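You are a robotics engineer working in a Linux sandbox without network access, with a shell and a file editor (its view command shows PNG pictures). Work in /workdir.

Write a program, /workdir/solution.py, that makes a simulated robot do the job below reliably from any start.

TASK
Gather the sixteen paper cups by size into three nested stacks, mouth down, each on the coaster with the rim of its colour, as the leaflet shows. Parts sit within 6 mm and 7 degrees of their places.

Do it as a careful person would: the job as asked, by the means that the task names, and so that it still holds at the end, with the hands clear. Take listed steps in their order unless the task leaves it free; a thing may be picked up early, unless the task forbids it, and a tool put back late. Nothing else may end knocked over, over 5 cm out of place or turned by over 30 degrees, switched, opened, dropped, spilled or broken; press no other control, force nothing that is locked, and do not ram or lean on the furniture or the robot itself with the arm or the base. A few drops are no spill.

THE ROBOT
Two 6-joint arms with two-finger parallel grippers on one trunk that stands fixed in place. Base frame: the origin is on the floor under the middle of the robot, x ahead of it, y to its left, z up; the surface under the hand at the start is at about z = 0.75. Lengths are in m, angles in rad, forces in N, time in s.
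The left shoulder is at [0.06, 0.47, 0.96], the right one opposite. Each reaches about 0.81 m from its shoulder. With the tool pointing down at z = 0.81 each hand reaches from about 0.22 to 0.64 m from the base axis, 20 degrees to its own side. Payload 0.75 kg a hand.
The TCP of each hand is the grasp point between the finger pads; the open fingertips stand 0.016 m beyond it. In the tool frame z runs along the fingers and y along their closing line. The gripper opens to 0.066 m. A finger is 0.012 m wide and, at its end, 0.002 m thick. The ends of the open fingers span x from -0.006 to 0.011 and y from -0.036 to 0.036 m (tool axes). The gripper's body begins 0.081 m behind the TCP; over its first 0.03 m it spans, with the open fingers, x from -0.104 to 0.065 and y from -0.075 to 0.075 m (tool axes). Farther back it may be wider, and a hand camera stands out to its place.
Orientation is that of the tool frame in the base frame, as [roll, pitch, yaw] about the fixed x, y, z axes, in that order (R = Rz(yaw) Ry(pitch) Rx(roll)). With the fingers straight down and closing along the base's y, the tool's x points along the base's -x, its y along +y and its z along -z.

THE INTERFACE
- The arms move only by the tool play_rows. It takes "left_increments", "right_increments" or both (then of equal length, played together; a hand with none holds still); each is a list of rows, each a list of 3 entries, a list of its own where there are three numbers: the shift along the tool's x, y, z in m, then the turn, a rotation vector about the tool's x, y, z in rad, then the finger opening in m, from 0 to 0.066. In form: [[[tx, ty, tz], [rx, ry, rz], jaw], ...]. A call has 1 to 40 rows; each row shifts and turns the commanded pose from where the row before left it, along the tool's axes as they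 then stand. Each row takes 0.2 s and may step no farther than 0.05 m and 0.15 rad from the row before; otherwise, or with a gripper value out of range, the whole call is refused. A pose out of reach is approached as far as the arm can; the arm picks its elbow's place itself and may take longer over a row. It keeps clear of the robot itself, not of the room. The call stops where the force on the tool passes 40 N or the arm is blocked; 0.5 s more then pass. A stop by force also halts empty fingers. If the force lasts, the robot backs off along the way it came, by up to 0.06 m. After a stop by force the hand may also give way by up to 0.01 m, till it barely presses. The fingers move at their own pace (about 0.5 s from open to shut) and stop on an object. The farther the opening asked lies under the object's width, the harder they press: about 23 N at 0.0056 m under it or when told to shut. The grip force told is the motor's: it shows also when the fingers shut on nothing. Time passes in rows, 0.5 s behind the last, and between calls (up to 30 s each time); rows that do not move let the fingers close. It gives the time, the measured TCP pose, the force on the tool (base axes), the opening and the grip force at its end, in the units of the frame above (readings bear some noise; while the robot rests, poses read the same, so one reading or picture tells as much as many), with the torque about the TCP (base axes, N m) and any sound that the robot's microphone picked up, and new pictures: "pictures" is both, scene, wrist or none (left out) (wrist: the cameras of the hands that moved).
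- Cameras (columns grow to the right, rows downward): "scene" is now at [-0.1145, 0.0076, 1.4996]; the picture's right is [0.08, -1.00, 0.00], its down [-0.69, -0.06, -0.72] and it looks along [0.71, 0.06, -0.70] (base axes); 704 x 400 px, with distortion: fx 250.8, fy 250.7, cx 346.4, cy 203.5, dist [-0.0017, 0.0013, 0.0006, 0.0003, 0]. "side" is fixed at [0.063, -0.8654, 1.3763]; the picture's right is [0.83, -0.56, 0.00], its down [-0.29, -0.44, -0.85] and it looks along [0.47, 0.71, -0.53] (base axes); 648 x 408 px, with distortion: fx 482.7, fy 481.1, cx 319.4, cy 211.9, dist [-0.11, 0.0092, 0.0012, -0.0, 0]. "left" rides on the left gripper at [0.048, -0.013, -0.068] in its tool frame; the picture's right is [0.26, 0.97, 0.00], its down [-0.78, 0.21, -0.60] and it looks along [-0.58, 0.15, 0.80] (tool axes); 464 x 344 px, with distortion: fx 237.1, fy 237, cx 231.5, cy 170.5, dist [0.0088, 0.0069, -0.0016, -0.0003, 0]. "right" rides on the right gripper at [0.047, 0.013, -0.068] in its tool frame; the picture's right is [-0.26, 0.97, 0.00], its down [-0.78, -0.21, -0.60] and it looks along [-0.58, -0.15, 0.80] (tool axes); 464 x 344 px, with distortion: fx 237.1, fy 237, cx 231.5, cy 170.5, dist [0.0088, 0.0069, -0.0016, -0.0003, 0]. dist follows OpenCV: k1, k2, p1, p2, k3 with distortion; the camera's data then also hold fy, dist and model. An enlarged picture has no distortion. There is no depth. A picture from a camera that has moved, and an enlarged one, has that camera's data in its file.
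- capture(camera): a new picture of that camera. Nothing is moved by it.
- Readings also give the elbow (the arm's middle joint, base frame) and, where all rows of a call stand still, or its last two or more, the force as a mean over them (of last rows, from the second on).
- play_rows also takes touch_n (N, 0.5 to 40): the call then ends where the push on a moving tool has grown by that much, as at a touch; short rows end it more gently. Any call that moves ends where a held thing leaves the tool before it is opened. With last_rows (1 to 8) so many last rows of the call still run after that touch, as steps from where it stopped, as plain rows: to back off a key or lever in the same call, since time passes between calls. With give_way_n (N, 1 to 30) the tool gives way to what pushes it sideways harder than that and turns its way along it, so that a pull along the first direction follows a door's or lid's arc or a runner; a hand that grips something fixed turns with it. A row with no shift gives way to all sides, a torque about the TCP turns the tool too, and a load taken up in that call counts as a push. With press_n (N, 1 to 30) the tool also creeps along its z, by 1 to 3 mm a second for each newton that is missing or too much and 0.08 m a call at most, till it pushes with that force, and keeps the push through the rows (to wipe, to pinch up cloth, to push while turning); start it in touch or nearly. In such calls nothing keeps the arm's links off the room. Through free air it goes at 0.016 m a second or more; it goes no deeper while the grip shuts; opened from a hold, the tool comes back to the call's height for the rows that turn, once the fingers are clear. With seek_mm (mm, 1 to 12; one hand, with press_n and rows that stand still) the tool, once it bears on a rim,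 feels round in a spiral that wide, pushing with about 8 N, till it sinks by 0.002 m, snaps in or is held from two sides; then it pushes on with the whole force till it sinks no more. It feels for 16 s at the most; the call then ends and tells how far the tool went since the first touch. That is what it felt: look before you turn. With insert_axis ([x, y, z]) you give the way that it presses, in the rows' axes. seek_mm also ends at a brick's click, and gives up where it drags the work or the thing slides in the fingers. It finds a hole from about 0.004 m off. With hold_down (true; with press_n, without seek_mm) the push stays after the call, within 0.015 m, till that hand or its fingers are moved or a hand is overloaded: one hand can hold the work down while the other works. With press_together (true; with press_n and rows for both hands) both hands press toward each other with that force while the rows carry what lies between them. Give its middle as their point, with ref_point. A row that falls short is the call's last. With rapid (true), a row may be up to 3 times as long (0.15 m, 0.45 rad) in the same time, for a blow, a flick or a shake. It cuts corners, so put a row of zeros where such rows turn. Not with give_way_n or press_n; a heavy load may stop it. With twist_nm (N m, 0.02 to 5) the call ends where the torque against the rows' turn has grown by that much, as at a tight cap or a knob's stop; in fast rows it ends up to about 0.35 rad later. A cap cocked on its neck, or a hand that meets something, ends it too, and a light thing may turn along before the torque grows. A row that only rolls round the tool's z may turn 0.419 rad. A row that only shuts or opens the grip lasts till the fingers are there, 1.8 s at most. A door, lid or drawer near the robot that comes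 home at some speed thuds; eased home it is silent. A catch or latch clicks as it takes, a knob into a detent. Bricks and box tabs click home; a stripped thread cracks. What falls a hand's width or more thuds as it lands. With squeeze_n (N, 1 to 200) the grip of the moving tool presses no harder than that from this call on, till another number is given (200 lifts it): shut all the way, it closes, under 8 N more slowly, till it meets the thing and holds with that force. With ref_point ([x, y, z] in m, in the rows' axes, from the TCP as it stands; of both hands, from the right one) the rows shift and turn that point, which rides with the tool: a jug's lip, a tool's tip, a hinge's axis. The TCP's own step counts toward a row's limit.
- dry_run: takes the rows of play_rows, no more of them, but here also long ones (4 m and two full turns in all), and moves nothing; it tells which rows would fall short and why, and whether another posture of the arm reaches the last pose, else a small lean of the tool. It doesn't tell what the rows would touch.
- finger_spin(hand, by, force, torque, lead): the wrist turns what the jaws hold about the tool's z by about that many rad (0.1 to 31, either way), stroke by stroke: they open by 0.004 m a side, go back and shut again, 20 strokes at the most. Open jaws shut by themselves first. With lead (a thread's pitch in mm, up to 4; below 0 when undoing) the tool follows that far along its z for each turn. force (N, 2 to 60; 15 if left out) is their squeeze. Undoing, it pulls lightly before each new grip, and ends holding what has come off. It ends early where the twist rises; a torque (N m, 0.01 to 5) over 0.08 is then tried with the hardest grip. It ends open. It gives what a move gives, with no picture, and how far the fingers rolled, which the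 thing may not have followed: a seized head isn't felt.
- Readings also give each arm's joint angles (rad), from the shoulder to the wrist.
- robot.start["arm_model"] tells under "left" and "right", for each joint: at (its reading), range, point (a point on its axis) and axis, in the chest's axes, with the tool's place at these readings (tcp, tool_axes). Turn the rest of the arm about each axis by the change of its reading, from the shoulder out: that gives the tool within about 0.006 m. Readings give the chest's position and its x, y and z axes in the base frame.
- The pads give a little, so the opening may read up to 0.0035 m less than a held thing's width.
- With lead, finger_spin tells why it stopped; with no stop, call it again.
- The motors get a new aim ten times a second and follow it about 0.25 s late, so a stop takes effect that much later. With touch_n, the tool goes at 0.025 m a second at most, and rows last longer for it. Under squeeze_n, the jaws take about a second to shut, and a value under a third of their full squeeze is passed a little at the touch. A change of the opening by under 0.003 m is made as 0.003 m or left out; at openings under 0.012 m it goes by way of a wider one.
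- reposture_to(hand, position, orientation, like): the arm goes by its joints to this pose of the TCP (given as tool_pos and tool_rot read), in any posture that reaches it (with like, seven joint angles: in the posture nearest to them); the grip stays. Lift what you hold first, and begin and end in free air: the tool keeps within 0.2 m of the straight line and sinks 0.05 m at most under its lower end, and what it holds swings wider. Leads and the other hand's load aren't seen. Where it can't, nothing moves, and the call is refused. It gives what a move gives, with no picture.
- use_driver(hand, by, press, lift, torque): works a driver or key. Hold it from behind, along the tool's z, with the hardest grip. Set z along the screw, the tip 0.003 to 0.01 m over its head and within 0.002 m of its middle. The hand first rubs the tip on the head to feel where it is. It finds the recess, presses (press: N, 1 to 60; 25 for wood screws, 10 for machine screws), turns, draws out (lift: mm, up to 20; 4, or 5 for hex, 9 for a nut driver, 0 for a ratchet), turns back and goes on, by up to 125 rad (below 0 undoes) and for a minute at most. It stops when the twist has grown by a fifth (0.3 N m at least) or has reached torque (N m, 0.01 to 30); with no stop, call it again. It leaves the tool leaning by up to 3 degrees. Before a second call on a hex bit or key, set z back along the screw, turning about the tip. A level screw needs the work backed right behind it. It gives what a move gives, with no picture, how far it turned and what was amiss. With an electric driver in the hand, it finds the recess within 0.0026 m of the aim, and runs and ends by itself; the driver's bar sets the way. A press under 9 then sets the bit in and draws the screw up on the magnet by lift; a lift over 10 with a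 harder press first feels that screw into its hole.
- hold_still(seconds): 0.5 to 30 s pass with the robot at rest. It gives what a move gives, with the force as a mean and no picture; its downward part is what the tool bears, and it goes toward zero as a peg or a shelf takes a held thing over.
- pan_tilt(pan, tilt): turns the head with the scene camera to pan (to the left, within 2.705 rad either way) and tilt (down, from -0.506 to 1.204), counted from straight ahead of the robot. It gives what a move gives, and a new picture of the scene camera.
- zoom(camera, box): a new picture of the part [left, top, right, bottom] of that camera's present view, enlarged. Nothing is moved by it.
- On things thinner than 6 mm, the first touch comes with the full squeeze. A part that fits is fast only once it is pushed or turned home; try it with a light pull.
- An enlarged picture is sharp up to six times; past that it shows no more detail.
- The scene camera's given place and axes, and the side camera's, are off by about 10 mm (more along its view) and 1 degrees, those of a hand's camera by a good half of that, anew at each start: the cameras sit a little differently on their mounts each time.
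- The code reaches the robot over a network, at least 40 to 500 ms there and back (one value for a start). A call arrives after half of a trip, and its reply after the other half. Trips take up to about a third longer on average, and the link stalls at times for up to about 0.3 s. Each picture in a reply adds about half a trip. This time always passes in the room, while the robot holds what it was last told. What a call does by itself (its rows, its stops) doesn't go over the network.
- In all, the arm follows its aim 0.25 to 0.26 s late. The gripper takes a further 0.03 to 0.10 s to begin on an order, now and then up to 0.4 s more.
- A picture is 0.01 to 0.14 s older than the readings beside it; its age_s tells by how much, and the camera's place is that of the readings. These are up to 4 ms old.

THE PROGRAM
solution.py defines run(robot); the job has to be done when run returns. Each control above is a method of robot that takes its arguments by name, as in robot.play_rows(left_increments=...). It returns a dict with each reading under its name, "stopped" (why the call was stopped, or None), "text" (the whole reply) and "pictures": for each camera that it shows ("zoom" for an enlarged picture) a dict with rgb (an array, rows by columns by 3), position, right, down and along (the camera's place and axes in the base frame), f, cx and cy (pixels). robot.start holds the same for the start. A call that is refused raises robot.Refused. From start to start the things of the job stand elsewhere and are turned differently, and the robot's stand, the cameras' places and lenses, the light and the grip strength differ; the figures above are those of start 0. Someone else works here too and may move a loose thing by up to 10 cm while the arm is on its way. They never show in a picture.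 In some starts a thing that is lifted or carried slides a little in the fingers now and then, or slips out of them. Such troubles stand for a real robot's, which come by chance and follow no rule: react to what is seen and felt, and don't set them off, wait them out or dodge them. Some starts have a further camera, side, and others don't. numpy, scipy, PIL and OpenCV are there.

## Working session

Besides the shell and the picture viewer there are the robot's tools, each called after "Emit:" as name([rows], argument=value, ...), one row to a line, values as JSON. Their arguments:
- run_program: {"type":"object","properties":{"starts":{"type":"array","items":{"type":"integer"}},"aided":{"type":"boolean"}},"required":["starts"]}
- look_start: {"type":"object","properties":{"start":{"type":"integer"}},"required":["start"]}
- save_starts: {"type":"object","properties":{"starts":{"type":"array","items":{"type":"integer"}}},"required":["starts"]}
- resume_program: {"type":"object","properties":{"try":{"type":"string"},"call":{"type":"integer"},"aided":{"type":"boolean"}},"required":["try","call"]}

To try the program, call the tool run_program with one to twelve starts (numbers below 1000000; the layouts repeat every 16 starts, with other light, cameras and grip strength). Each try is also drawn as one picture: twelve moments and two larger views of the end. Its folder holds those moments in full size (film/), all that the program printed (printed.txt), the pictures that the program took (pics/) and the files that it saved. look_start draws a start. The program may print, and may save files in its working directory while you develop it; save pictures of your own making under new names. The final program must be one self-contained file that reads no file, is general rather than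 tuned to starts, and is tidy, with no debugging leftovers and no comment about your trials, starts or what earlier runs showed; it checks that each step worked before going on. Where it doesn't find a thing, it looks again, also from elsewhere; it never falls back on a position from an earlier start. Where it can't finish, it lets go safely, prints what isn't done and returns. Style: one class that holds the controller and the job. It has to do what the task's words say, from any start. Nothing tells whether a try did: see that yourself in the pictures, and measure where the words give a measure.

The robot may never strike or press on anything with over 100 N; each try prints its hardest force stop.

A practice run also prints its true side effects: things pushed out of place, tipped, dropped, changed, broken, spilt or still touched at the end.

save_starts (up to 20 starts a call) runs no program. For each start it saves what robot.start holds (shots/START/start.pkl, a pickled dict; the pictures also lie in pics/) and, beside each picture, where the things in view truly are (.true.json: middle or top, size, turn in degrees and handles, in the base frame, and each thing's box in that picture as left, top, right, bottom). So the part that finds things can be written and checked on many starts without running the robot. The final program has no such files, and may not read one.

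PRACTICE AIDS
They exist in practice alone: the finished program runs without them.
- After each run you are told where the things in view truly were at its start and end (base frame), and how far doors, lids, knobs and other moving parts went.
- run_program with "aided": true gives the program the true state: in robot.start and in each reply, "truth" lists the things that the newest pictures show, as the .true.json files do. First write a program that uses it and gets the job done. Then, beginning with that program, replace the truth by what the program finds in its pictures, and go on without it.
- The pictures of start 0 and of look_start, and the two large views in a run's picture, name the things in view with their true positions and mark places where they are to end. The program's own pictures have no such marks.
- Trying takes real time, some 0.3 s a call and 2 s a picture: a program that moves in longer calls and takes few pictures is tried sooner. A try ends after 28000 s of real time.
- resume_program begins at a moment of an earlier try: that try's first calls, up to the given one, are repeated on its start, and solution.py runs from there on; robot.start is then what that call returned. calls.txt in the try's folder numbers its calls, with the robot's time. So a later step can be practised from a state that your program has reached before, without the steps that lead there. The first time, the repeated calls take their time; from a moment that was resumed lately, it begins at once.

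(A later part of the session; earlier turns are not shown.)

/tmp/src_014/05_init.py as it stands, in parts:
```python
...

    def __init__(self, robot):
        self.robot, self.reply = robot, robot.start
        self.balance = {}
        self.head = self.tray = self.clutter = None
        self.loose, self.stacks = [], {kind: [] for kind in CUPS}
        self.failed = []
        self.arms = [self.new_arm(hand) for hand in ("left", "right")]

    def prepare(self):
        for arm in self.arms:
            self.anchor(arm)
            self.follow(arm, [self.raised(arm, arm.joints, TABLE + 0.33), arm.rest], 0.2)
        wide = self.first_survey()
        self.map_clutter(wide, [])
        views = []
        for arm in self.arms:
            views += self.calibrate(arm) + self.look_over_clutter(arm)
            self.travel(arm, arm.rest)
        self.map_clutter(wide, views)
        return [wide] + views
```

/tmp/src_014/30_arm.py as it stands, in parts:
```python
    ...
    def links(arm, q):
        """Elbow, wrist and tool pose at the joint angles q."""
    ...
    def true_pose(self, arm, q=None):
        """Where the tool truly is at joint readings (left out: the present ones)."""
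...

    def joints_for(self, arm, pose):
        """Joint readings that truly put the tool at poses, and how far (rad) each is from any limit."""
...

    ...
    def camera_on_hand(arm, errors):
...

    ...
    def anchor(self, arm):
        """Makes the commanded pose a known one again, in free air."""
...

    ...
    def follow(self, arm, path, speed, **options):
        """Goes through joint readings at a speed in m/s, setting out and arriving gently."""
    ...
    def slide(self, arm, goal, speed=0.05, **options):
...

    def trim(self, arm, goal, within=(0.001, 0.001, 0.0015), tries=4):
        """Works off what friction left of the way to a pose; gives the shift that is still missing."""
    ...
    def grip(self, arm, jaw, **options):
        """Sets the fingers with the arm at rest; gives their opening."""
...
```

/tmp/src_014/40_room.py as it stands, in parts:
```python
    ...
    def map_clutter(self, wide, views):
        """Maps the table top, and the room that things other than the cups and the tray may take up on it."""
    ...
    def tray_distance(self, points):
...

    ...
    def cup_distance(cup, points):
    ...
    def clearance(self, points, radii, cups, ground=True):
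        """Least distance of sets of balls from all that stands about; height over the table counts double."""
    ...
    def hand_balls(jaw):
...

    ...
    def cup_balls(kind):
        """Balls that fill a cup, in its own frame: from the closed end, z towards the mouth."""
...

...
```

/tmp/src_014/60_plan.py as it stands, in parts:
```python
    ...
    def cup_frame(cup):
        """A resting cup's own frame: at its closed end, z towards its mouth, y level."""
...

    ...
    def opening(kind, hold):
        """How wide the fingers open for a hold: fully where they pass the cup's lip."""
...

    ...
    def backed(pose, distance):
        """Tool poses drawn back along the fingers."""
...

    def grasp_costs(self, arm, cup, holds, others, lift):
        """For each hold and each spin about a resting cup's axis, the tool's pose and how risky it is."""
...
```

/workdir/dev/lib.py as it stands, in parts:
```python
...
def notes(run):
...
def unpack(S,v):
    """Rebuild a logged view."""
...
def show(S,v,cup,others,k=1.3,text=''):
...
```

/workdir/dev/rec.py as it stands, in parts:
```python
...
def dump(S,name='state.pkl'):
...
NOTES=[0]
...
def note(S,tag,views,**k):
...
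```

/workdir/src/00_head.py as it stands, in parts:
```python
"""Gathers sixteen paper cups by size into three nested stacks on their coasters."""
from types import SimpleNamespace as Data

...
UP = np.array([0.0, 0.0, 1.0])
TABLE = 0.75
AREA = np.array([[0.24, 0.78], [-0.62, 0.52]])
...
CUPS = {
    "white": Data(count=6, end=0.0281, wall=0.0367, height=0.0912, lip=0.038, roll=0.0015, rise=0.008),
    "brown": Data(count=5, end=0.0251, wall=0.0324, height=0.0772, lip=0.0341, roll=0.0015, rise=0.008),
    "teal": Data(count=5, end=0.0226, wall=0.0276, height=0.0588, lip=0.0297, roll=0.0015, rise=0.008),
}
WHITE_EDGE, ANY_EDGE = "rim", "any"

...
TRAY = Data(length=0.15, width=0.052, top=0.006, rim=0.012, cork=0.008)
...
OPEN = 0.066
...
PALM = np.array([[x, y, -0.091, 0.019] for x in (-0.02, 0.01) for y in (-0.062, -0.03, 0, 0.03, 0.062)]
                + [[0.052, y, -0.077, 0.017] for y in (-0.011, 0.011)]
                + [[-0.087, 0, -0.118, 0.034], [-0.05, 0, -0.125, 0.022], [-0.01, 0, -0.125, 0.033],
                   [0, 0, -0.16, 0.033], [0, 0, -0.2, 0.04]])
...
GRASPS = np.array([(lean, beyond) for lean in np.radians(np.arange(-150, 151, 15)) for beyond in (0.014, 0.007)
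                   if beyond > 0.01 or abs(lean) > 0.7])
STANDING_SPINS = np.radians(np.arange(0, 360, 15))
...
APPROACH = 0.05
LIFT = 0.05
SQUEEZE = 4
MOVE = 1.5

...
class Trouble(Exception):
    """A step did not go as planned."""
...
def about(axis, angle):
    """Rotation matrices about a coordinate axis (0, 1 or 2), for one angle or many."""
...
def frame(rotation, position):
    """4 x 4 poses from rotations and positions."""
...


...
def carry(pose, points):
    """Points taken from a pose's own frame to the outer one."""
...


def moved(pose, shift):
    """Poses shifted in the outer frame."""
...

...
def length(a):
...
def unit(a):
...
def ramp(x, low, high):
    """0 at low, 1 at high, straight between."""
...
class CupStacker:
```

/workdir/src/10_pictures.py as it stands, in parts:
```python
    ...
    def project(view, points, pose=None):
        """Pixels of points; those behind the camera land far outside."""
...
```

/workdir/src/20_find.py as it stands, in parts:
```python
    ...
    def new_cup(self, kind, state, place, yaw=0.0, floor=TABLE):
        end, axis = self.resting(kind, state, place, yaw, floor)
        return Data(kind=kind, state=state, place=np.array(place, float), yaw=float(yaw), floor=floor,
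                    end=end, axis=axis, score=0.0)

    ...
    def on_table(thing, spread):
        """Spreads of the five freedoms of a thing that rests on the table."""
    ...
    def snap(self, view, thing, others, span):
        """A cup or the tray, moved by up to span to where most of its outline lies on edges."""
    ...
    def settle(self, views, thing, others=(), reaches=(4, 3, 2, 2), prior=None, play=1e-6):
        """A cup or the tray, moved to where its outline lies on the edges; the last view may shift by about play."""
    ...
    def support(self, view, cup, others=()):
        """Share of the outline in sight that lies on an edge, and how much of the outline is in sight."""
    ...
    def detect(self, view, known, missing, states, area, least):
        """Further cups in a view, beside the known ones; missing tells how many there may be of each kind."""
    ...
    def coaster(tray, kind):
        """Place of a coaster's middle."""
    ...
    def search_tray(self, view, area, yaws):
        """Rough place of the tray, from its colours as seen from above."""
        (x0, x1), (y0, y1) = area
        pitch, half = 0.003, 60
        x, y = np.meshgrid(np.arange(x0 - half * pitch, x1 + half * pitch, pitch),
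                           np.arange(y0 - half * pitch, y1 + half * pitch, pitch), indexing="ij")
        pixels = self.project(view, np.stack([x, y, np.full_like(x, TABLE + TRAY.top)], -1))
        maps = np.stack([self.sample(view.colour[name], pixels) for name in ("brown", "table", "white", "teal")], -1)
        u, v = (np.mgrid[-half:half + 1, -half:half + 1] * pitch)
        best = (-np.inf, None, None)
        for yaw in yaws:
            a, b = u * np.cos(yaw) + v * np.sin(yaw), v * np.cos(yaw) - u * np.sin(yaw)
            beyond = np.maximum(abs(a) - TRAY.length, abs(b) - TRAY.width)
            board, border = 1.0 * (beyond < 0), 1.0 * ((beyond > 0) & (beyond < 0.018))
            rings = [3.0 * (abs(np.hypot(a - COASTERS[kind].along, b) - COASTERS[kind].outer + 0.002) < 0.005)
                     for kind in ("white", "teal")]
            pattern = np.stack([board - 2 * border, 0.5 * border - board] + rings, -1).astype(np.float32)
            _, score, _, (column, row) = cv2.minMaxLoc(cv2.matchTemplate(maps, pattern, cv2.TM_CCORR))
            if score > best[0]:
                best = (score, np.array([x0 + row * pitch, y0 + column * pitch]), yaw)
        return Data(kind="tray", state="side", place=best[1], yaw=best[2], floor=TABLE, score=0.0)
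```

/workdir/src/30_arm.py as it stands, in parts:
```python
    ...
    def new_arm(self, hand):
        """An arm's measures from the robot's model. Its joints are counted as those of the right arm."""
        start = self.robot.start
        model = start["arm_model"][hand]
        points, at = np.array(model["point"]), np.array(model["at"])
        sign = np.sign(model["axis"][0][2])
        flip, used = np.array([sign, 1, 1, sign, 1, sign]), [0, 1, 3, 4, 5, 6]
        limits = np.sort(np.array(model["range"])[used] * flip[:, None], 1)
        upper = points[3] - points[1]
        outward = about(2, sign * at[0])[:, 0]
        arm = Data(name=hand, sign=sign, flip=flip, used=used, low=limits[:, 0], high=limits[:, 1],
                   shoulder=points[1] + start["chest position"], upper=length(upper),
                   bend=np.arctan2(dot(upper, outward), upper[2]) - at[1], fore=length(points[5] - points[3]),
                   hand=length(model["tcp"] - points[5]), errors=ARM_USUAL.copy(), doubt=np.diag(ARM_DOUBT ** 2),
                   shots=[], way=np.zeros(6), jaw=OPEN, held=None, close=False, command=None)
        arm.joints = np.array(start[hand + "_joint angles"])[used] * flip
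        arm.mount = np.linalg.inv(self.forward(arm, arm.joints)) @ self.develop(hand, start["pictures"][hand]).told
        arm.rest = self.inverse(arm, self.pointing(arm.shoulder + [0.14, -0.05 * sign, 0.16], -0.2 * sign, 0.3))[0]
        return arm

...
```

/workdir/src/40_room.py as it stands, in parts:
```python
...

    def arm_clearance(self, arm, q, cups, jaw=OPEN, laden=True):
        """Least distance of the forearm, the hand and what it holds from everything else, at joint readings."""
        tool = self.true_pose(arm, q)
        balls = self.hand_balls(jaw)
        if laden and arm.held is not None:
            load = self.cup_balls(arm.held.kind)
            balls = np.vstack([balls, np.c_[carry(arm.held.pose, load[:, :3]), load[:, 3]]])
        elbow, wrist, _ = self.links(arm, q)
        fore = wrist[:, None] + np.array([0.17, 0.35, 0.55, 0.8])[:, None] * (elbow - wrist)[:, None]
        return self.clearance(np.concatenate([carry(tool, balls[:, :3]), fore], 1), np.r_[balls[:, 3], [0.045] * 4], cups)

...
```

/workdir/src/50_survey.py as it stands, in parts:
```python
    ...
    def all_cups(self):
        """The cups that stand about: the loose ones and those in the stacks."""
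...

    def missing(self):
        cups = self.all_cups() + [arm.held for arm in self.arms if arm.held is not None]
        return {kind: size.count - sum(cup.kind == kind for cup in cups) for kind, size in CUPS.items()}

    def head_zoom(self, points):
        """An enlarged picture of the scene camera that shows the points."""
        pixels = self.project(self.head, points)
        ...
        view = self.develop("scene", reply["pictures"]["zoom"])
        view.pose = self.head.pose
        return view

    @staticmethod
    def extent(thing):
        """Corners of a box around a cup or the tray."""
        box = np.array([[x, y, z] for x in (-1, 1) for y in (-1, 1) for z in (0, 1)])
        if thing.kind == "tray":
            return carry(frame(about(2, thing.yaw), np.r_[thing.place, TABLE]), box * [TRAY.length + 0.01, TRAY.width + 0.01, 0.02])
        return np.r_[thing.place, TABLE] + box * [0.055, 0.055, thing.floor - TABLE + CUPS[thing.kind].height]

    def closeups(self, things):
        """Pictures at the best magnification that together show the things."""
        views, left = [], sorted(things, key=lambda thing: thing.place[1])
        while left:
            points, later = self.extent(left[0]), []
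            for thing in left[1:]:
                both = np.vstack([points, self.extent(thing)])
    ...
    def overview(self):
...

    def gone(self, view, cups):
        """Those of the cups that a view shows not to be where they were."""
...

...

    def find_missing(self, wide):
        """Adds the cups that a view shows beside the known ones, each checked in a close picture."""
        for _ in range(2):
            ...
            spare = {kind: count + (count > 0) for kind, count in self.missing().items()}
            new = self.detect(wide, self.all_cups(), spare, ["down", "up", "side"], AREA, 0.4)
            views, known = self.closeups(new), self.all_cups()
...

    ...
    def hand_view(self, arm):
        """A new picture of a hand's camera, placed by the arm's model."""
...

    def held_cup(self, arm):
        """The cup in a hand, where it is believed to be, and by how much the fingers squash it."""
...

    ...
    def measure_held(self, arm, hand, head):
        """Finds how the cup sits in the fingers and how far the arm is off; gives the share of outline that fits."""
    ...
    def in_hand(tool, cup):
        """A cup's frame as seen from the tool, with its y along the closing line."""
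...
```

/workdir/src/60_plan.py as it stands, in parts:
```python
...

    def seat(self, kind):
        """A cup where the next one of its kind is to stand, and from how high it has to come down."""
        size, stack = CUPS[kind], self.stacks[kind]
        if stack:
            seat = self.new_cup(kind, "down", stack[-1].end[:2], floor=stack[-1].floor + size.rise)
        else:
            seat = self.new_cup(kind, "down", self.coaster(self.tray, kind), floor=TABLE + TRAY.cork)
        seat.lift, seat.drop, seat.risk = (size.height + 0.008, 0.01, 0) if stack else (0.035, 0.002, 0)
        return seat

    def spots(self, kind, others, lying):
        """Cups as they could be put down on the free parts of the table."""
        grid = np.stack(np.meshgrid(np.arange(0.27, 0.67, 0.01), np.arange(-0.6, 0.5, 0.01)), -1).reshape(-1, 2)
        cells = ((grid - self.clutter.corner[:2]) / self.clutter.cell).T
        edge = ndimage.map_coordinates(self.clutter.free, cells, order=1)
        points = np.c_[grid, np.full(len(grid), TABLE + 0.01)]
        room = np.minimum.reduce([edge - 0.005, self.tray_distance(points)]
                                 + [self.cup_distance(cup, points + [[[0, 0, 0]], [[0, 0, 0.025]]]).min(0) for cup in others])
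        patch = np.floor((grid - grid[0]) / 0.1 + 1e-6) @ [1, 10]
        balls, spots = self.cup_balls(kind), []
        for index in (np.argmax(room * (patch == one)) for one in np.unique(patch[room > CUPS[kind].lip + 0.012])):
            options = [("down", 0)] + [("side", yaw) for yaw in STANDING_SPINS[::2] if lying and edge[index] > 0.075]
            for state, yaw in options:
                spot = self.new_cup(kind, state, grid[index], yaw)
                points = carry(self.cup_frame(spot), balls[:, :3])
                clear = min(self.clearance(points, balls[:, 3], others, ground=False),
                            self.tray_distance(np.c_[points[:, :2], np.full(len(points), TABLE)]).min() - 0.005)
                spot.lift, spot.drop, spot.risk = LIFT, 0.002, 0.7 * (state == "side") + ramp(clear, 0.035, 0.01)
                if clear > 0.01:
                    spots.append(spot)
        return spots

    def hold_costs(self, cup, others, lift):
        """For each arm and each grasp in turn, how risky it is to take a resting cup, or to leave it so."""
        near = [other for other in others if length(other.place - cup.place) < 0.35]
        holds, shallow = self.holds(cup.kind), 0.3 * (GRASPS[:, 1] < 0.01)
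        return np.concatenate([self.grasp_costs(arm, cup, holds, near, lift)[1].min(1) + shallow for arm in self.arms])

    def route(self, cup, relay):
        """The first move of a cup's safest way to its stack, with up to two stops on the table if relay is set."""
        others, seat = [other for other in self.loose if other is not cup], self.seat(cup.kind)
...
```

View /workdir/pics/m.png

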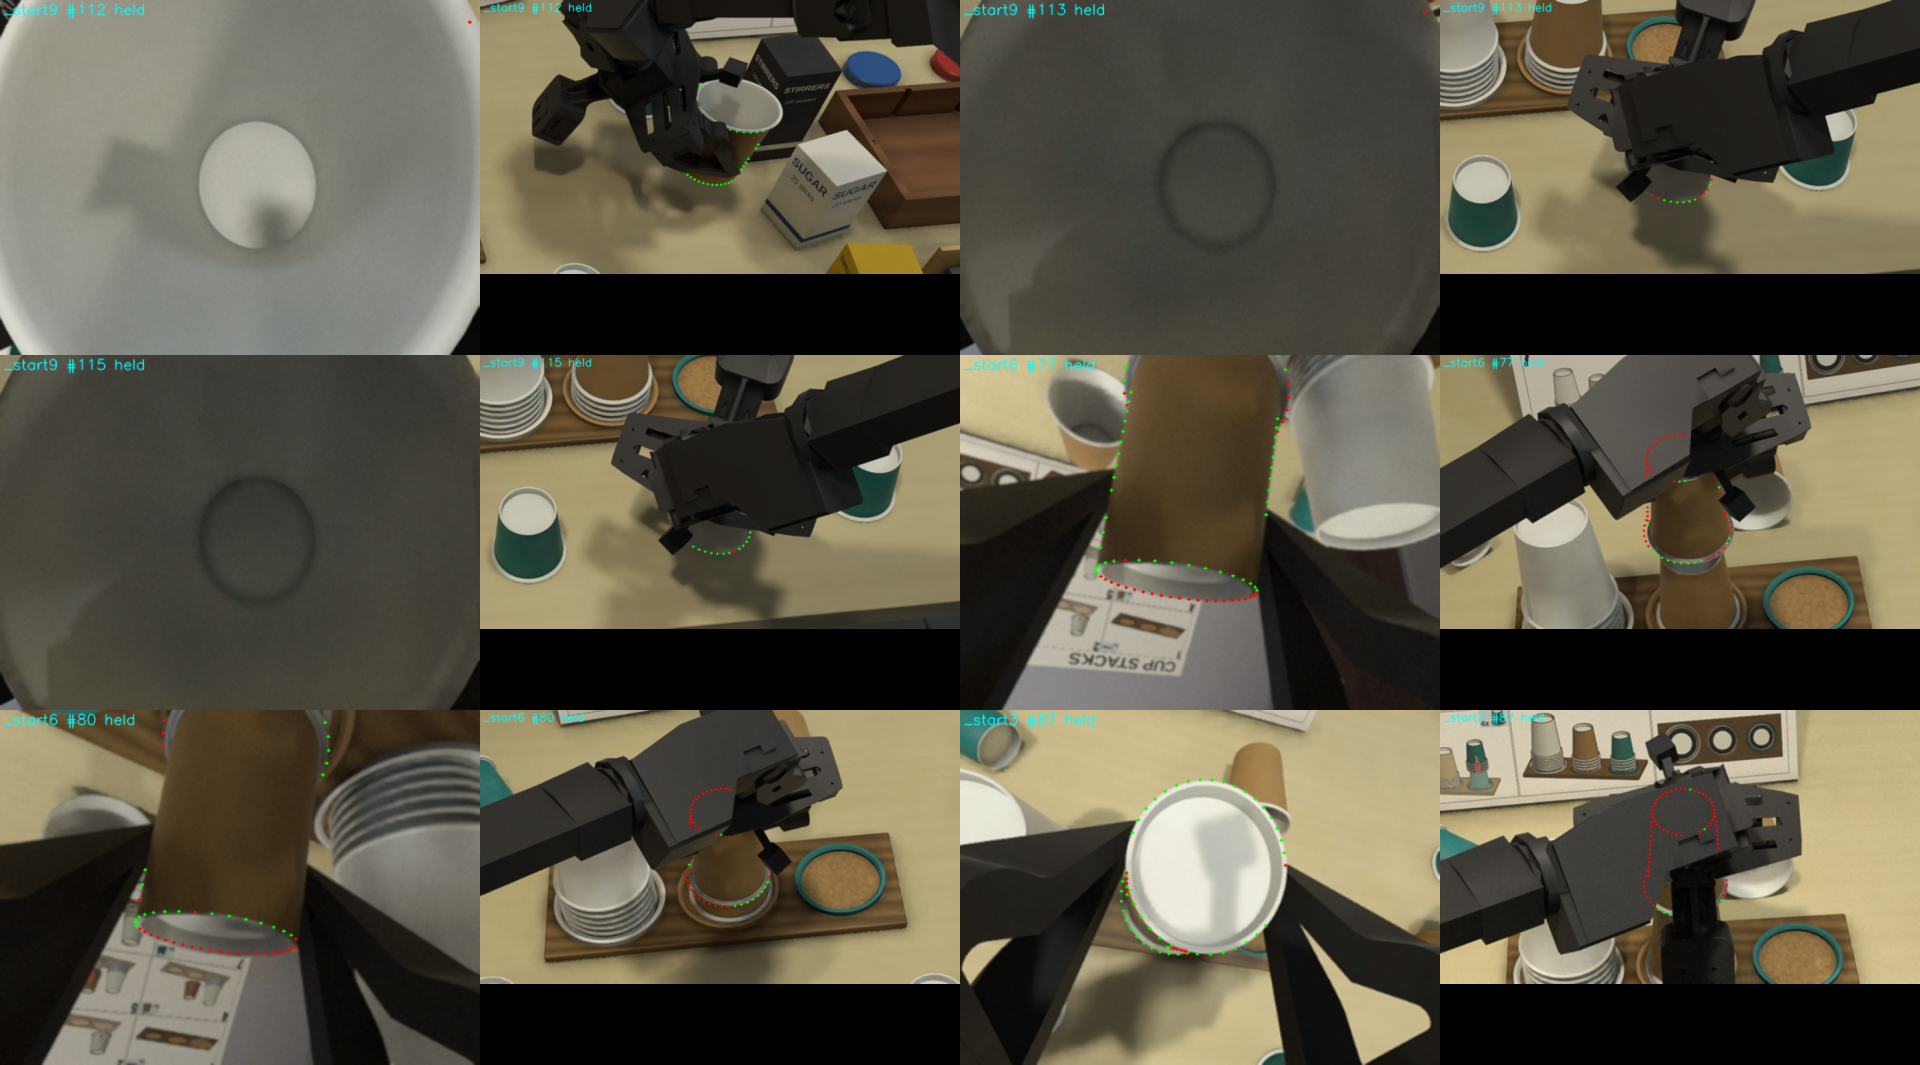

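```bash
cd /workdir && python - <<'EOF'
def sub(p,a,b,new):
    s=open(p).read(); i=s.index(a); j=s.index(b,i) if b else len(s)
    open(p,'w').write(s[:i]+new+s[j:])
def rep(p,a,b):
    s=open(p).read(); assert a in s,(p,a); open(p,'w').write(s.replace(a,b))

rep('src/30_arm.py','held=None, close=False, command=None','held=None, escape=None, command=None')

# ---- room
sub('src/40_room.py','    def arm_clearance(',None,'''    def room_for(self, cup, others):
        """Least distance of a resting cup from other cups and from the clutter."""
        balls = self.cup_balls(cup.kind)
        return self.clearance(carry(self.cup_frame(cup), balls[:, :3]), balls[:, 3], others, ground=False)

    def arm_balls(self, arm, q, balls):
        """Middles and radii of balls that ride on the tool and of those that fill the forearm, at joint readings."""
        elbow, wrist, _ = self.links(arm, q)
        fore = wrist[:, None] + np.array([0.17, 0.35, 0.55, 0.8])[:, None] * (elbow - wrist)[:, None]
        return np.concatenate([carry(self.true_pose(arm, q), balls[:, :3]), fore], 1), np.r_[balls[:, 3], [0.045] * 4]

    def arm_clearance(self, arm, q, cups, jaw=OPEN, laden=True):
        """Least distance of the forearm, the hand and what it holds from everything else, at joint readings."""
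        balls = self.hand_balls(jaw)
        if laden and arm.held:
            load = self.cup_balls(arm.held.kind)
            balls = np.vstack([balls, np.c_[carry(arm.held.pose, load[:, :3]), load[:, 3]]])
        return self.clearance(*self.arm_balls(arm, q, balls), cups)

    def raised(self, arm, q, height, inward=0.0):
        """Joint readings with the tool at least that high, drawn in so far or as far as the arm's length demands."""
        pose = self.true_pose(arm, q)
        missing = height - pose[2, 3]
        if missing <= 0:
            return q
        way = unit((arm.shoulder - pose[:3, 3] + arm.hand * pose[:3, 2]) * [1, 1, 0])
        shifts = missing * UP + np.outer(inward + np.arange(16) * 0.01, way)
        options, room = self.joints_for(arm, moved(np.tile(pose, (16, 1, 1)), shifts))
        good = (room > 0) & (abs(options - q).max(1) < 1.2)
        return options[good.argmax()] if good.any() else q - [0, missing / 0.55, 0, 0, 0, 0]

    def travel(self, arm, goal, speed=0.2):
        """Goes to joint readings by the lowest way that keeps clear of everything."""
        cups, best, chosen = self.all_cups(), -np.inf, None
        first, last = self.arm_clearance(arm, np.array([arm.joints, goal]), cups)
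        for inward, height in product((0, 0.04), TABLE + np.array([0, 0.1, 0.13, 0.16, 0.19, 0.22, 0.25, 0.28, 0.32, 0.37])):
            corners = [arm.joints, *(self.raised(arm, q, height, inward) for q in (arm.joints, goal)), goal]
            path = np.vstack([np.linspace(a, b, int(abs(b - a).max() / 0.025) + 2)[1:] for a, b in zip(corners, corners[1:])])
            places, clear = self.true_pose(arm, path)[:, :3, 3], self.arm_clearance(arm, path, cups)
            wanted = np.minimum(first + 0.3 * length(places - places[0]), last + 0.3 * length(places - places[-1])) - 0.003
            spare = (clear - np.minimum(wanted, 0.03)).min()
            if spare > best and (clear > np.minimum(wanted - 0.01, 0.005)).all():
                best, chosen = spare, path
            if best >= 0:
                break
        if chosen is None:
            raise Trouble(f"no clear way for the {arm.name} arm")
        self.follow(arm, chosen, speed)
''')
rep('src/00_head.py','from types import','from itertools import product\nfrom types import')

# ---- survey
rep('src/50_survey.py','''    def missing(self):
        cups = self.all_cups() + [arm.held for arm in self.arms if arm.held is not None]
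''','''    def around(self, cup):
        """The cups that stand elsewhere than a cup and its stack."""
        return [other for other in self.all_cups() if length(other.place - cup.place) > 0.02]

    def forget(self, cup):
        self.loose = [other for other in self.loose if length(other.place - cup.place) > 0.02]

    def missing(self):
        cups = self.all_cups() + [arm.held for arm in self.arms if arm.held]
''')
rep('src/50_survey.py','''        view.pose = self.head.pose
        return view
''','''        view.pose = self.head.pose
        self.cover_arms(view)
        return view

    def cover_arms(self, view):
        """Marks as covered what is dull grey and lies where the arms are."""
        near = np.zeros(view.covered.shape, np.uint8)
        for arm in self.arms:
            points, radii = self.arm_balls(arm, arm.joints[None], PALM)
            sizes = (radii + 0.015) * view.f[0] / length(points[0] - view.pose[:3, 3])
            for pixel, size in zip(self.project(view, points[0]), sizes):
                cv2.circle(near, pixel.round().astype(int).tolist(), int(size), 1, -1)
        bright = view.rgb.max(2)
        grey = near * (bright < 100) * (np.ptp(view.rgb, axis=2) < 0.2 * bright)
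        grey = cv2.dilate(cv2.morphologyEx(grey, cv2.MORPH_OPEN, np.ones((9, 9))), np.ones((7, 7)))
        view.covered = np.maximum(view.covered, grey)
''')
sub('src/50_survey.py','    def gone(','    def find_missing(','''    def displaced(self, views, thing, others):
        """Whether the views clearly show that a cup or the tray is no longer at its place."""
        fits = [self.support(view, self.settle([view], thing, others, (6, 4, 2), self.on_table(thing, 0.003)), others)
                for view in views]
        edges, shares = np.transpose(fits)
        return shares.max() > 0.4 and edges[shares > 0.2].max() < 0.3

    def unmoved(self, view, cup, within):
        """Whether a cup is within so much of its place, as far as a view can tell."""
        others = self.around(cup)
        seen = self.settle([view], cup, others)
        edges, share = self.support(view, seen, others)
        return share < 0.4 or (edges > 0.5 and length(np.r_[seen.end - cup.end, 0.05 * (seen.axis - cup.axis)]) < within)

    def survey(self):
        """With the arms aside, checks that everything is where it was, and finds what is not."""
        wide = self.overview()
        self.loose = [cup for cup in self.loose if self.unmoved(wide, cup, 0.004)]
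        close = self.check_tray(wide)
        for kind, stack in self.stacks.items():
            if stack and not self.unmoved(close, stack[-1], 0.0025):
                self.inspect(kind)
        self.find_missing(wide)
        if any(self.missing().values()) and self.missing() != self.lost:
            self.search()
        self.lost = self.missing()

    def check_tray(self, wide):
        """Follows the tray, with its stacks, if it has moved; gives a close picture of them."""
        def closeup():
            tops = [self.stacked(kind, self.coaster(self.tray, kind), size.count) for kind, size in CUPS.items()]
            return self.head_zoom(np.vstack([self.extent(thing) for thing in [self.tray] + tops]))

        old, view = self.tray, closeup()
        if self.support(view, old, self.all_cups())[0] > 0.5:
            return view
        rough = self.search_tray(wide, old.place[:, None] + [-0.15, 0.15], old.yaw + np.linspace(-1, 1, 41))
        self.tray = self.settle([wide], rough, self.all_cups(), (8, 6, 4, 3))
        view = closeup()
        self.tray = self.settle([view], self.snap(view, self.tray, self.all_cups(), 0.008), self.all_cups())
        if self.support(view, self.tray, self.all_cups())[0] < 0.4:
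            self.tray = old
            raise Trouble("the tray is not in sight")
        for kind, stack in self.stacks.items():
            if stack:
                self.set_stack(kind, stack[-1].place + self.coaster(self.tray, kind) - self.coaster(old, kind), len(stack))
        return view

''')
rep('src/50_survey.py','''    def held_cup(self, arm):''','''    def peek(self, point, distance):
        """A picture from straight above a point, by the free hand that gets there best; None if neither does."""
        cameras = frame(about(2, STANDING_SPINS) @ about(0, np.pi), point + distance * UP)
        options = []
        for arm in self.arms:
            q, room = self.joints_for(arm, cameras @ np.linalg.inv(self.camera_on_hand(arm, arm.errors)))
            ease = np.minimum(room - 0.03, 5 * (self.arm_clearance(arm, q, self.all_cups()) - 0.03)).clip(max=0.25)
            options += [(one - 0.05 * abs(joints[[3, 5]]).sum(), arm, joints) for one, joints in zip(ease, q)
                        if one > 0 and not arm.held]
        if not options:
            return None
        _, arm, q = max(options, key=lambda option: option[0])
        self.travel(arm, q)
        view = self.hand_view(arm)
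        self.park(arm)
        return view

    def search(self):
        """Looks for missing cups from above, first where the stacks hide the table from the head."""
        for x, y in product((0.62, 0.38), self.tray.place[1] + np.array([0, -0.2, 0.2, -0.38, 0.38])):
            if not any(self.missing().values()):
                return
            view = self.peek(np.array([x, np.clip(y, *AREA[1]), TABLE]), 0.3)
            if view:
                self.loose += self.detect(view, self.all_cups(), self.missing(), STATES, AREA, 0.55)

    def stacked(self, kind, place, level):
        """A cup in a stack, the lowest being at level 0."""
        return self.new_cup(kind, "down", place, floor=TABLE + TRAY.cork + level * CUPS[kind].rise)

    def set_stack(self, kind, place, count):
        self.stacks[kind] = [self.stacked(kind, place, level) for level in range(count)]

    def measure_stack(self, kind, hand):
        """Counts and places a stack from a hand's picture and one of the head; tells whether they show it."""
        size, stack = CUPS[kind], self.stacks[kind]
        place, others, found = stack[-1].place, self.around(stack[-1]), []
        head = self.head_zoom(self.extent(self.stacked(kind, place, size.count + 3)))
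        for level in range(size.count + 5):
            views = [head, Data(**vars(hand))]
            top = self.snap(head, self.stacked(kind, place, level), others, 0.004)
            top = self.settle(views, top, others, (8, 6, 4, 3, 2), [0.004, 0.004, 0.004, 0.03, 0.03], 0.0005)
            found.append((self.agreement(views, top, others) + 0.05 * (level == len(stack) - 1), top))
        agreement, top = max(found, key=lambda one: one[0])
        self.note("stack", [hand, head], cup=stack[-1], seen=top, agreement=agreement, info=f"floor {top.floor - TABLE:.4f} axis {top.axis} off {1000 * (top.place - self.coaster(self.tray, kind)).round(4)}")
        if agreement < 0.6:
            return False
        count = round((top.floor - TABLE - TRAY.cork) / size.rise) + 1
        self.set_stack(kind, top.place, int(np.clip(count, 1, len(stack) + self.missing()[kind])))
        if abs(top.floor - self.stacks[kind][-1].floor) < 0.0035 and length(top.axis[:2]) < 0.04:
            self.set_stack(kind, self.settle([head], self.stacks[kind][-1], others).place, len(self.stacks[kind]))
        else:
            self.stacks[kind][-1] = top
        return True

    def inspect(self, kind):
        """Looks at a stack that seems to have changed; if it is not there, its cups count as missing."""
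        top = self.stacks[kind][-1]
        for distance in (0.2, 0.26):
            view = self.peek(top.end, distance)
            if view is None or self.measure_stack(kind, view):
                return
        self.stacks[kind] = []

    def held_cup(self, arm):''')
rep('src/50_survey.py','["down", "up", "side"]','STATES')
rep('src/00_head.py','WHITE_EDGE, ANY_EDGE','STATES = ("down", "up", "side")\nWHITE_EDGE, ANY_EDGE')
rep('src/05_init.py','self.failed = []','self.failed, self.lost = [], None')
rep('src/05_init.py','''            self.travel(arm, arm.rest)
        self.map_clutter(wide, views)
        return [wide] + views
''','''            self.park(arm)
        self.map_clutter(wide, views)
''')

# ---- planning
sub('src/60_plan.py','    def seat(',None,'''    def seat(self, kind):
        """A cup where the next one of its kind is to stand, from how high it comes down and how far it is let fall."""
        stack = self.stacks[kind]
        seat = self.stacked(kind, stack[-1].place if stack else self.coaster(self.tray, kind), len(stack))
        seat.lift, seat.drop = (CUPS[kind].height + 0.002, 0.016) if stack else (0.03, 0.002)
        seat.final, seat.risk = True, 0
        return seat

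    def spots(self, kind, others, lying):
        """Cups as they could be put down on the free parts of the table."""
        grid = np.stack(np.meshgrid(np.arange(0.27, 0.67, 0.01), np.arange(-0.6, 0.5, 0.01)), -1).reshape(-1, 2)
        cells = ((grid - self.clutter.corner[:2]) / self.clutter.cell).T
        edge = ndimage.map_coordinates(self.clutter.free, cells, order=1)
        points = np.c_[grid, np.full(len(grid), TABLE + 0.01)]
        room = np.minimum.reduce([edge - 0.005, self.tray_distance(points)]
                                 + [self.cup_distance(cup, points + [[[0, 0, 0]], [[0, 0, 0.025]]]).min(0) for cup in others])
        patch = np.floor((grid - grid[0]) / 0.1 + 1e-6) @ [1, 10]
        balls, spots = self.cup_balls(kind), []
        for index in (np.argmax(room * (patch == one)) for one in np.unique(patch[room > CUPS[kind].lip + 0.012])):
            options = [("down", 0)] + [("side", yaw) for yaw in STANDING_SPINS[::2] if lying and edge[index] > 0.075]
            for state, yaw in options:
                spot = self.new_cup(kind, state, grid[index], yaw)
                shadow = carry(self.cup_frame(spot), balls[:, :3]) * [1, 1, 0] + TABLE * UP
                clear = min(self.room_for(spot, others), self.tray_distance(shadow).min() - 0.005)
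                spot.lift, spot.drop = 0.035, 0.002
                spot.final, spot.risk = False, 0.7 * (state == "side") + ramp(clear, 0.035, 0.01)
                if clear > 0.01:
                    spots.append(spot)
        return spots

    def hold_costs(self, cup, others, lift):
        """For each arm and each grasp in turn, how risky it is to take a resting cup, or to leave it so."""
        near = [other for other in others if 0.02 < length(other.place - cup.place) < 0.35]
        holds, shallow = self.holds(cup.kind), 0.3 * (GRASPS[:, 1] < 0.01)
        return np.concatenate([self.grasp_costs(arm, cup, holds, near, lift)[1].min(1) + shallow for arm in self.arms])

    def taking_costs(self, cup, others):
        """The risks of all grasps on a cup, higher for those that have already failed there."""
        costs = self.hold_costs(cup, others, LIFT)
        for place, choice in self.failed:
            costs[choice] += 2 * (length(place - cup.place) < 0.02)
        return costs

    def stops(self, kind, cup, spots):
        """The seat and the spots, the risk of each grasp at each of them, and that of going on from there."""
        others, seat = [other for other in self.all_cups() if other is not cup], self.seat(kind)
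        stops = [seat] + spots
        costs = np.array([self.hold_costs(stop, others, stop.lift) for stop in stops])
        steps = (costs[:, None] + costs).min(2) + MOVE
        free = self.room_for(seat, [other for other in self.loose if other is not cup]) > 0
        risks, left = np.array([stop.risk for stop in stops]), np.r_[0 if free else np.inf, np.full(len(spots), np.inf)]
        for _ in range(2):
            left[1:] = (steps + risks + left).min(1)[1:]
        return stops, costs, risks + left

    def move(self, cup, choice, target, cost):
        return Data(cup=cup, arm=self.arms[choice // len(GRASPS)], hold=self.holds(cup.kind)[choice % len(GRASPS)],
                    choice=choice, target=target, cost=cost)

    def route(self, cup, relay):
        """The first move of a cup's safest way to its stack, with up to two stops on the table if relay is set."""
        others = self.around(cup)
        first = self.taking_costs(cup, others)
        spots = self.spots(cup.kind, others, cup.state != "down") if relay and np.isfinite(first).any() else []
        stops, costs, onward = self.stops(cup.kind, cup, spots)
        totals = first + costs + onward[:, None]
        stop, choice = np.unravel_index(totals.argmin(), totals.shape)
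        return self.move(cup, choice, stops[stop], totals.min())

    def urgency(self, cup):
        """How much riskier it gets to take a cup once the stack of its kind has grown."""
        others, place = self.around(cup), self.coaster(self.tray, cup.kind)
        full = [self.stacked(cup.kind, place, level) for level in (0, CUPS[cup.kind].count - 1)]
        later = self.hold_costs(cup, [other for other in others if other.kind != cup.kind] + full, LIFT).min()
        return min(later, 8) - min(self.hold_costs(cup, others, LIFT).min(), 8)

    def plan(self, kind):
        """The best move for any loose cup of a kind, or None."""
        cups = [cup for cup in self.loose if cup.kind == kind]
        urgent = [cup for cup in cups if len(cups) > 1 and self.urgency(cup) > 0.5]
        for group, relay in product((urgent, cups), (False, True)):
            best = min((self.route(cup, relay) for cup in group), key=lambda move: move.cost, default=None)
            if best and best.cost < (np.inf if relay else MOVE + 1):
                return best
        return None

    def unblock(self, kind):
        """A move that takes some other cup out of the way of a cup of this kind or of its seat, or None."""
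        for cup in [cup for cup in self.loose if cup.kind == kind] + [self.seat(kind)]:
            near = [other for other in self.loose if other.kind != kind and length(other.place - cup.place) < 0.14]
            for other in sorted(near, key=lambda other: length(other.place - cup.place)):
                others = self.around(other)
                first = self.taking_costs(other, others)
                spots = [spot for spot in self.spots(other.kind, others, other.state != "down")
                         if length(spot.place - cup.place) > 0.18]
                stops, costs, onward = self.stops(other.kind, other, spots)
                totals = first + costs + np.r_[np.inf, np.minimum(onward[1:], 20)][:, None]
                stop, choice = np.unravel_index(totals.argmin(), totals.shape)
                if np.isfinite(totals.min()):
                    return self.move(other, choice, stops[stop], totals.min())
        return None

    def destination(self, arm, may_stack):
        """The best place for the cup in a hand, as it now sits there."""
        kind, hold = arm.held.kind, np.linalg.inv(arm.held.pose)
        stops, _, onward = self.stops(kind, None, self.spots(kind, self.all_cups(), True))
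        costs = np.array([self.grasp_costs(arm, stop, hold[None], self.around(stop), stop.lift)[1].min() for stop in stops])
        totals = costs + np.r_[onward[0] if may_stack else np.inf, np.minimum(onward[1:], 20)]
        if not np.isfinite(totals.min()):
            raise Trouble(f"no place for the {kind} cup in the {arm.name} hand")
        return stops[totals.argmin()]
''')
EOF
cat > src/70_handle.py <<'EOF'

    # ---------------------------------------------------------------- handling a cup

    def park(self, arm):
        """Takes an arm aside, out of whatever it was doing."""
        if arm.command is None:
            self.anchor(arm)
        if arm.held and not self.holding(arm):
            arm.held = None
        if arm.escape is not None:
            goal, arm.escape = arm.escape, None
            self.slide(arm, goal, 0.04)
        if abs(arm.joints - arm.rest).max() > 0.1:
            self.travel(arm, arm.rest)
            self.anchor(arm)
        if not arm.held and arm.jaw != OPEN:
            self.grip(arm, OPEN)

    def holding(self, arm):
        return self.held_cup(arm).squash > 0.6

    def look(self, arm, cup):
        """Pictures of a hand's camera and, enlarged around a cup, of the scene camera."""
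        middle = cup.end + cup.axis * CUPS[cup.kind].height / 2
        return [self.hand_view(arm), self.head_zoom(middle + 0.08 * np.vstack([np.eye(3), -np.eye(3)]))]

    def check_around(self, views, place, held=()):
        """Makes sure that the things near a place have not been moved; each may raise the alarm only once."""
        things = self.loose + [stack[-1] for stack in self.stacks.values() if stack] + [self.tray]
        for thing in things:
            others = [*held, *(self.all_cups() if thing is self.tray else self.around(thing))]
            if length(thing.place - place) < 0.2 and not thing.doubted and self.displaced(views, thing, others):
                thing.doubted = True
                raise Trouble(f"something has moved at {thing.place.round(2)}")

    def best_pose(self, arm, cup, hold, lift):
        """The tool's safest pose for a hold on a resting cup."""
        poses, costs = self.grasp_costs(arm, cup, hold[None], self.around(cup), lift)
        if not np.isfinite(costs.min()):
            raise Trouble(f"no room for the {arm.name} hand")
        return poses[0, costs[0].argmin()]

    def sight(self, hand, head, cup, span):
        """A cup as a hand's camera sees it from close by; it has to be within span of where it was."""
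        others = self.around(cup)
        tilt = 0.1 if self.tray_distance(np.r_[cup.place, TABLE]) < 0.03 else 1e-5
        prior = [span / 2, span / 2, 0.002 + 0.05 * tilt, max(8 * span * (cup.state == "side"), tilt), tilt]
        near, far = (self.settle([hand], self.snap(hand, cup, others, reach), others, prior=prior) for reach in (span, 0.02))
        (edges, share), (rival, _), (witness, seen) = (self.support(view, one, others) for view, one in
                                                       ((hand, near), (hand, far), (head, cup)))
        self.note("sight", [hand, head], cup=cup, seen=near, fits=[edges, share, rival, witness, seen])
        if share > 0.15 and rival < edges + 0.15 and edges + 0.5 * witness > 0.6:
            return near
        if seen > 0.25 and witness > 0.6:
            return cup
        self.forget(cup)
        raise Trouble(f"the {cup.kind} cup is not where it was")

    def close_on(self, arm, cup, hold, lift):
        """Brings the open fingers round a cup, led by the hand's camera, and shuts them gently."""
        grasp = self.best_pose(arm, cup, hold, lift)
        relative = np.linalg.inv(self.cup_frame(cup)) @ grasp
        self.travel(arm, self.joints_for(arm, self.backed(grasp, APPROACH))[0])
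        self.grip(arm, self.opening(cup.kind, hold))
        for distance, span in ((0.6 * APPROACH, 0.008), (0, 0.003)):
            views = self.look(arm, cup)
            cup = self.sight(*views, cup, span)
            self.check_around(views, cup.place)
            grasp = self.cup_frame(cup) @ relative
            arm.escape = self.backed(grasp, APPROACH)
            self.slide(arm, self.backed(grasp, distance), 0.03)
            self.trim(arm, self.backed(grasp, distance))
        self.grip(arm, 0, squeeze_n=SQUEEZE)
        arm.held = Data(kind=cup.kind, pose=self.in_hand(self.true_pose(arm), cup), drift=np.zeros(3))
        arm.held.pose[1, 3] = 0
        if not self.holding(arm):
            raise Trouble(f"the {arm.name} hand has missed the {cup.kind} cup")

    def pick(self, move):
        """Takes a cup and lifts it."""
        arm = move.arm
        self.close_on(arm, move.cup, move.hold, LIFT)
        self.forget(move.cup)
        arm.escape = moved(self.true_pose(arm), LIFT * UP)
        self.slide(arm, arm.escape, 0.04)
        arm.escape = None
        self.watch_held(arm)

    def watch_held(self, arm):
        """Measures how the cup sits in the hand; gives the pictures and how far its mouth has slid."""
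        before, mouth = arm.held.pose, CUPS[arm.held.kind].height * UP
        views = self.look(arm, self.held_cup(arm))
        if not self.holding(arm):
            raise Trouble(f"the {arm.name} hand has lost the {arm.held.kind} cup")
        agreement = self.measure_held(arm, *views)
        slid = length(carry(arm.held.pose, mouth) - carry(before, mouth))
        self.note("held", views, cup=self.held_cup(arm), agreement=agreement, slid=slid, before=before, pose=arm.held.pose, info=(1000 * arm.held.drift).round(1))
        return views, slid

    def lower(self, arm, aim, height, speed=0.03):
        """Brings the held cup to a height over the pose it is to have."""
        goal = moved(aim, height * UP - arm.held.drift) @ np.linalg.inv(arm.held.pose)
        self.slide(arm, goal, speed)
        self.trim(arm, goal)

    def hover(self, arm, target):
        """Lines the held cup up over its target; gives the pose that the cup is to have."""
        for _ in range(4):
            pose = self.best_pose(arm, target, np.linalg.inv(arm.held.pose), target.lift)
            aim = pose @ arm.held.pose
            self.travel(arm, self.joints_for(arm, moved(pose, (target.lift + 0.015) * UP))[0], 0.15)
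            views, slid = self.watch_held(arm)
            self.check_around(views, target.place, [self.held_cup(arm)])
            if slid < 0.006:
                self.lower(arm, aim, target.lift)
                if self.watch_held(arm)[1] < 0.004:
                    return aim
        raise Trouble(f"the {target.kind} cup does not sit still in the hand")

    def place(self, arm, target):
        """Sets the held cup down on its target, and checks the stack if that is where it goes."""
        aim = self.hover(arm, target)
        self.lower(arm, aim, target.lift)
        arm.escape = self.true_pose(arm)
        self.lower(arm, aim, target.lift - 0.022, 0.025)
        if self.watch_held(arm)[1] > 0.006:
            raise Trouble(f"the {target.kind} cup has shifted on the way down")
        try:
            self.lower(arm, aim, target.drop, 0.025)
        except Trouble as trouble:
            print(trouble)
            self.anchor(arm)
        (self.stacks[target.kind] if target.final else self.loose).append(target)
        self.release(arm, target.final)

    def release(self, arm, on_stack):
        """Opens the fingers and takes the arm aside; a stack is measured on the way."""
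        kind, hold = arm.held.kind, np.linalg.inv(arm.held.pose)
        arm.held, arm.escape = None, self.backed(self.true_pose(arm), APPROACH)
        self.grip(arm, self.opening(kind, hold))
        self.slide(arm, arm.escape, 0.04)
        arm.escape, view = None, self.hand_view(arm)
        self.park(arm)
        if on_stack and not self.measure_stack(kind, view):
            self.inspect(kind)

    def stack_error(self, kind):
        """The shift that takes the top cup of a stack to its place, and whether it is too far off to be left so."""
        stack = self.stacks[kind]
        if not stack:
            return np.zeros(3), False
        top, proper = stack[-1], self.stacked(kind, self.coaster(self.tray, kind), len(stack) - 1)
        shift = proper.end - top.end + (proper.axis - top.axis) * CUPS[kind].height / 2
        return shift, length(shift) > 0.0045 or length(top.axis[:2]) > 0.07

    def straighten(self, kind):
        """Takes a stack by its top cup and eases it into its place."""
        top = self.stacks[kind][-1]
        costs = self.hold_costs(top, self.all_cups(), 0)
        move = self.move(top, costs.argmin(), None, costs.min())
        try:
            self.close_on(move.arm, top, move.hold, 0)
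            goal = moved(self.true_pose(move.arm), self.stack_error(kind)[0])
            self.slide(move.arm, goal, 0.015)
            self.trim(move.arm, goal)
        finally:
            if move.arm.held:
                if move.arm.command is None:
                    self.anchor(move.arm)
                self.release(move.arm, True)

    # ---------------------------------------------------------------- the job

    def step(self, kind, straightened):
        """Looks at the table and does the next thing for one stack; tells whether there was anything to do."""
        for arm in self.arms:
            self.park(arm)
        self.survey()
        for arm in self.arms:
            if arm.held:
                self.place(arm, self.destination(arm, arm.held.kind == kind))
                return True
        count = len(self.stacks[kind])
        if self.stack_error(kind)[1] and straightened.count(count) < 2:
            straightened.append(count)
            self.straighten(kind)
            return True
        if not any(cup.kind == kind for cup in self.loose) or self.missing()[kind] > 1:
            return False
        move = self.plan(kind) or self.unblock(kind)
        if move:
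            self.announce(move)
            self.failed.append((move.cup.place, move.choice))
            self.pick(move)
            self.place(move.arm, move.target)
            self.failed.pop()
        return move is not None

    def done(self, kind):
        return len(self.stacks[kind]) == CUPS[kind].count and not self.stack_error(kind)[1]

    def build(self, kind):
        """Works on one stack until nothing more can be done for it."""
        straightened = []
        for _ in range(STEPS):
            try:
                if not self.step(kind, straightened):
                    return
            except (Trouble, self.robot.Refused) as trouble:
                print(trouble)

    def let_go(self, arm):
        """Puts down a cup that a hand still holds, and takes the arm aside."""
        for _ in range(3):
            try:
                self.park(arm)
                if not arm.held:
                    return
                self.place(arm, self.destination(arm, False))
            except (Trouble, self.robot.Refused) as trouble:
                print(trouble)

    def work(self):
        """Builds the stacks in the leaflet's order, and once more any that is then not finished."""
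        try:
            self.prepare()
        except (Trouble, self.robot.Refused) as trouble:
            print(f"Nothing is stacked: {trouble}")
            return
        for kind in 2 * list(CUPS):
            if not self.done(kind):
                self.build(kind)
        for arm in self.arms:
            self.let_go(arm)
        for kind, size in CUPS.items():
            if not self.done(kind):
                print(f"Not done: the {kind} stack has {len(self.stacks[kind])} of {size.count} cups"
                      f"{' and is out of place' if self.stack_error(kind)[1] else ''}.")
EOF
sed -i 's/^MOVE = 1.5/MOVE = 1.5\nSTEPS = 24/' src/00_head.py
sed -i 's/end=end, axis=axis, score=0.0)/end=end, axis=axis, score=0.0, doubted=False)/; s/yaw=best\[2\], floor=TABLE, score=0.0)/yaw=best[2], floor=TABLE, doubted=False)/' src/20_find.py
cat >> dev/rec.py <<'EOF'
def announce(S,m):
    g=GRASPS[m.choice%len(GRASPS)]
    print(f'{m.cup.kind} {m.cup.state} {m.cup.place.round(2)} {m.arm.name} lean {np.degrees(g[0]):.0f}/{g[1]*1000:.0f} cost {m.cost:.2f} ->','seat' if m.target.final else f'{m.target.state} {m.target.place.round(2)} {np.degrees(m.target.yaw):.0f}')
    NOTES.append(0); dump(S,f'state{len(NOTES)-1:02d}.pkl') if False else None
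CupStacker.announce=announce
def traced(name,show=lambda S,a,r:''):
    f=getattr(CupStacker,name)
    def g(S,*a,**k):
        print(f'  > {name}',*[x for x in a if isinstance(x,str)]); r=f(S,*a,**k); t=show(S,a,r)
        if t: print(f'  < {name}',t)
        return r
    setattr(CupStacker,name,g)
for name in ('inspect','straighten','unblock','search_tray'): traced(name)
traced('search',lambda S,a,r:S.missing())
traced('destination',lambda S,a,r:f'{r.final} {r.state} {r.place}')
_fm=CupStacker.find_missing
def find_missing(S,wide):
    before=list(S.loose); m=S.missing(); _fm(S,wide)
    if any(m.values()) and S.clutter is not None:
        new=[c for c in S.loose if not any(c is o for o in before)]
        S.note('find',[wide],info=f"missing {list(m.values())} found "+' '.join(f'{c.kind} {c.state} {c.place} {np.degrees(c.yaw):.0f} s={c.score:.2f}' for c in new))
CupStacker.find_missing=find_missing
_pr=CupStacker.prepare
def prepare(S): _pr(S); dump(S); print('prepared',S.missing(),[len(a.shots) for a in S.arms])
CupStacker.prepare=prepare
EOF
cat > dev/x8.py <<'EOF'
def run(robot):
    S=CupStacker(robot); t=time.time()
    S.work()
    S.note('end',[S.overview()]+S.closeups([S.tray])); dump(S,'end.pkl')
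    print('\n'*0+'END',{k:(len(v),(1000*S.stack_error(k)[0]).round(1).tolist()) for k,v in S.stacks.items()},round(time.time()-t),'s')
EOF
cat > dev/t21.py <<'EOF'
exec(open('/workdir/dev/lib.py').read())
for run in sys.argv[1:]:
    N=notes(run); S=state(run); R=[]; T=[]
    for n,x in N.items():
        if x.tag=='end':
            V=[unpack(S,v) for v in x.views]; S.loose=x.others
            print('end tray',S.support(V[1],x.tray,x.others),'ghosts',[(c.kind,c.state,c.place,round(c.score,2)) for c in S.detect(V[0],x.others,{k:2 for k in CUPS},STATES,AREA,0.25)])
        if x.tag not in('sight','held') or n%2: continue
        V=[unpack(S,v) for v in x.views]
        for a,t in zip(S.arms,x.tools): a.joints=S.joints_for(a,t)[0]
        S.cover_arms(V[1]); S.loose=x.others
        held=[x.cup] if x.tag=='held' else []
        for th in x.others+[x.tray]:
            if length(th.place-x.cup.end[:2])>0.2: continue
            if th.kind!='tray' and any(length(o.place-th.place)<0.02 and o.floor>th.floor for o in x.others): continue
            others=held+(x.others if th.kind=='tray' else S.around(th))
            fits=np.array([S.support(v,S.settle([v],th,others,(6,4,2),S.on_table(th,0.003)),others) for v in V])
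            if fits[:,1].max()>0.4:
                e=fits[fits[:,1]>0.2,0].max(); (T if th.kind=='tray' else R).append(e)
                if e<0.45: print(run,n,x.tag,th.kind,th.state,th.place,round(th.floor,3),fits.ravel())
    print(len(R),np.percentile(R,[1,5,50]),len(T),np.percentile(T,[1,5,50]))
EOF
export OMP_NUM_THREADS=1; python dev/t21.py 014_start0 014_start3 > /tmp/a.txt 2>&1 & python dev/t21.py 014_start6 014_start9; wait; cat /tmp/a.txt
```

```text
Traceback (most recent call last):
  File "/workdir/dev/t21.py", line 17, in <module>
    fits=np.array([S.support(v,S.settle([v],th,others,(6,4,2),S.on_table(th,0.003)),others) for v in V])
                               ~~~~~~~~^^^^^^^^^^^^^^^^^^^^^^^^^^^^^^^^^^^^^^^^^^^^
  File "<string>", line 551, in settle
  File "<string>", line 404, in visible
  File "<string>", line 696, in tray_outline
  File "<string>", line 696, in <genexpr>
AttributeError: 'types.SimpleNamespace' object has no attribute 'place'Traceback (most recent call last):
  File "/workdir/dev/t21.py", line 17, in <module>
    fits=np.array([S.support(v,S.settle([v],th,others,(6,4,2),S.on_table(th,0.003)),others) for v in V])
                               ~~~~~~~~^^^^^^^^^^^^^^^^^^^^^^^^^^^^^^^^^^^^^^^^^^^^
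  File "<string>", line 551, in settle
  File "<string>", line 404, in visible
  File "<string>", line 696, in tray_outline
  File "<string>", line 696, in <genexpr>
AttributeError: 'types.SimpleNamespace' object has no attribute 'place'
```

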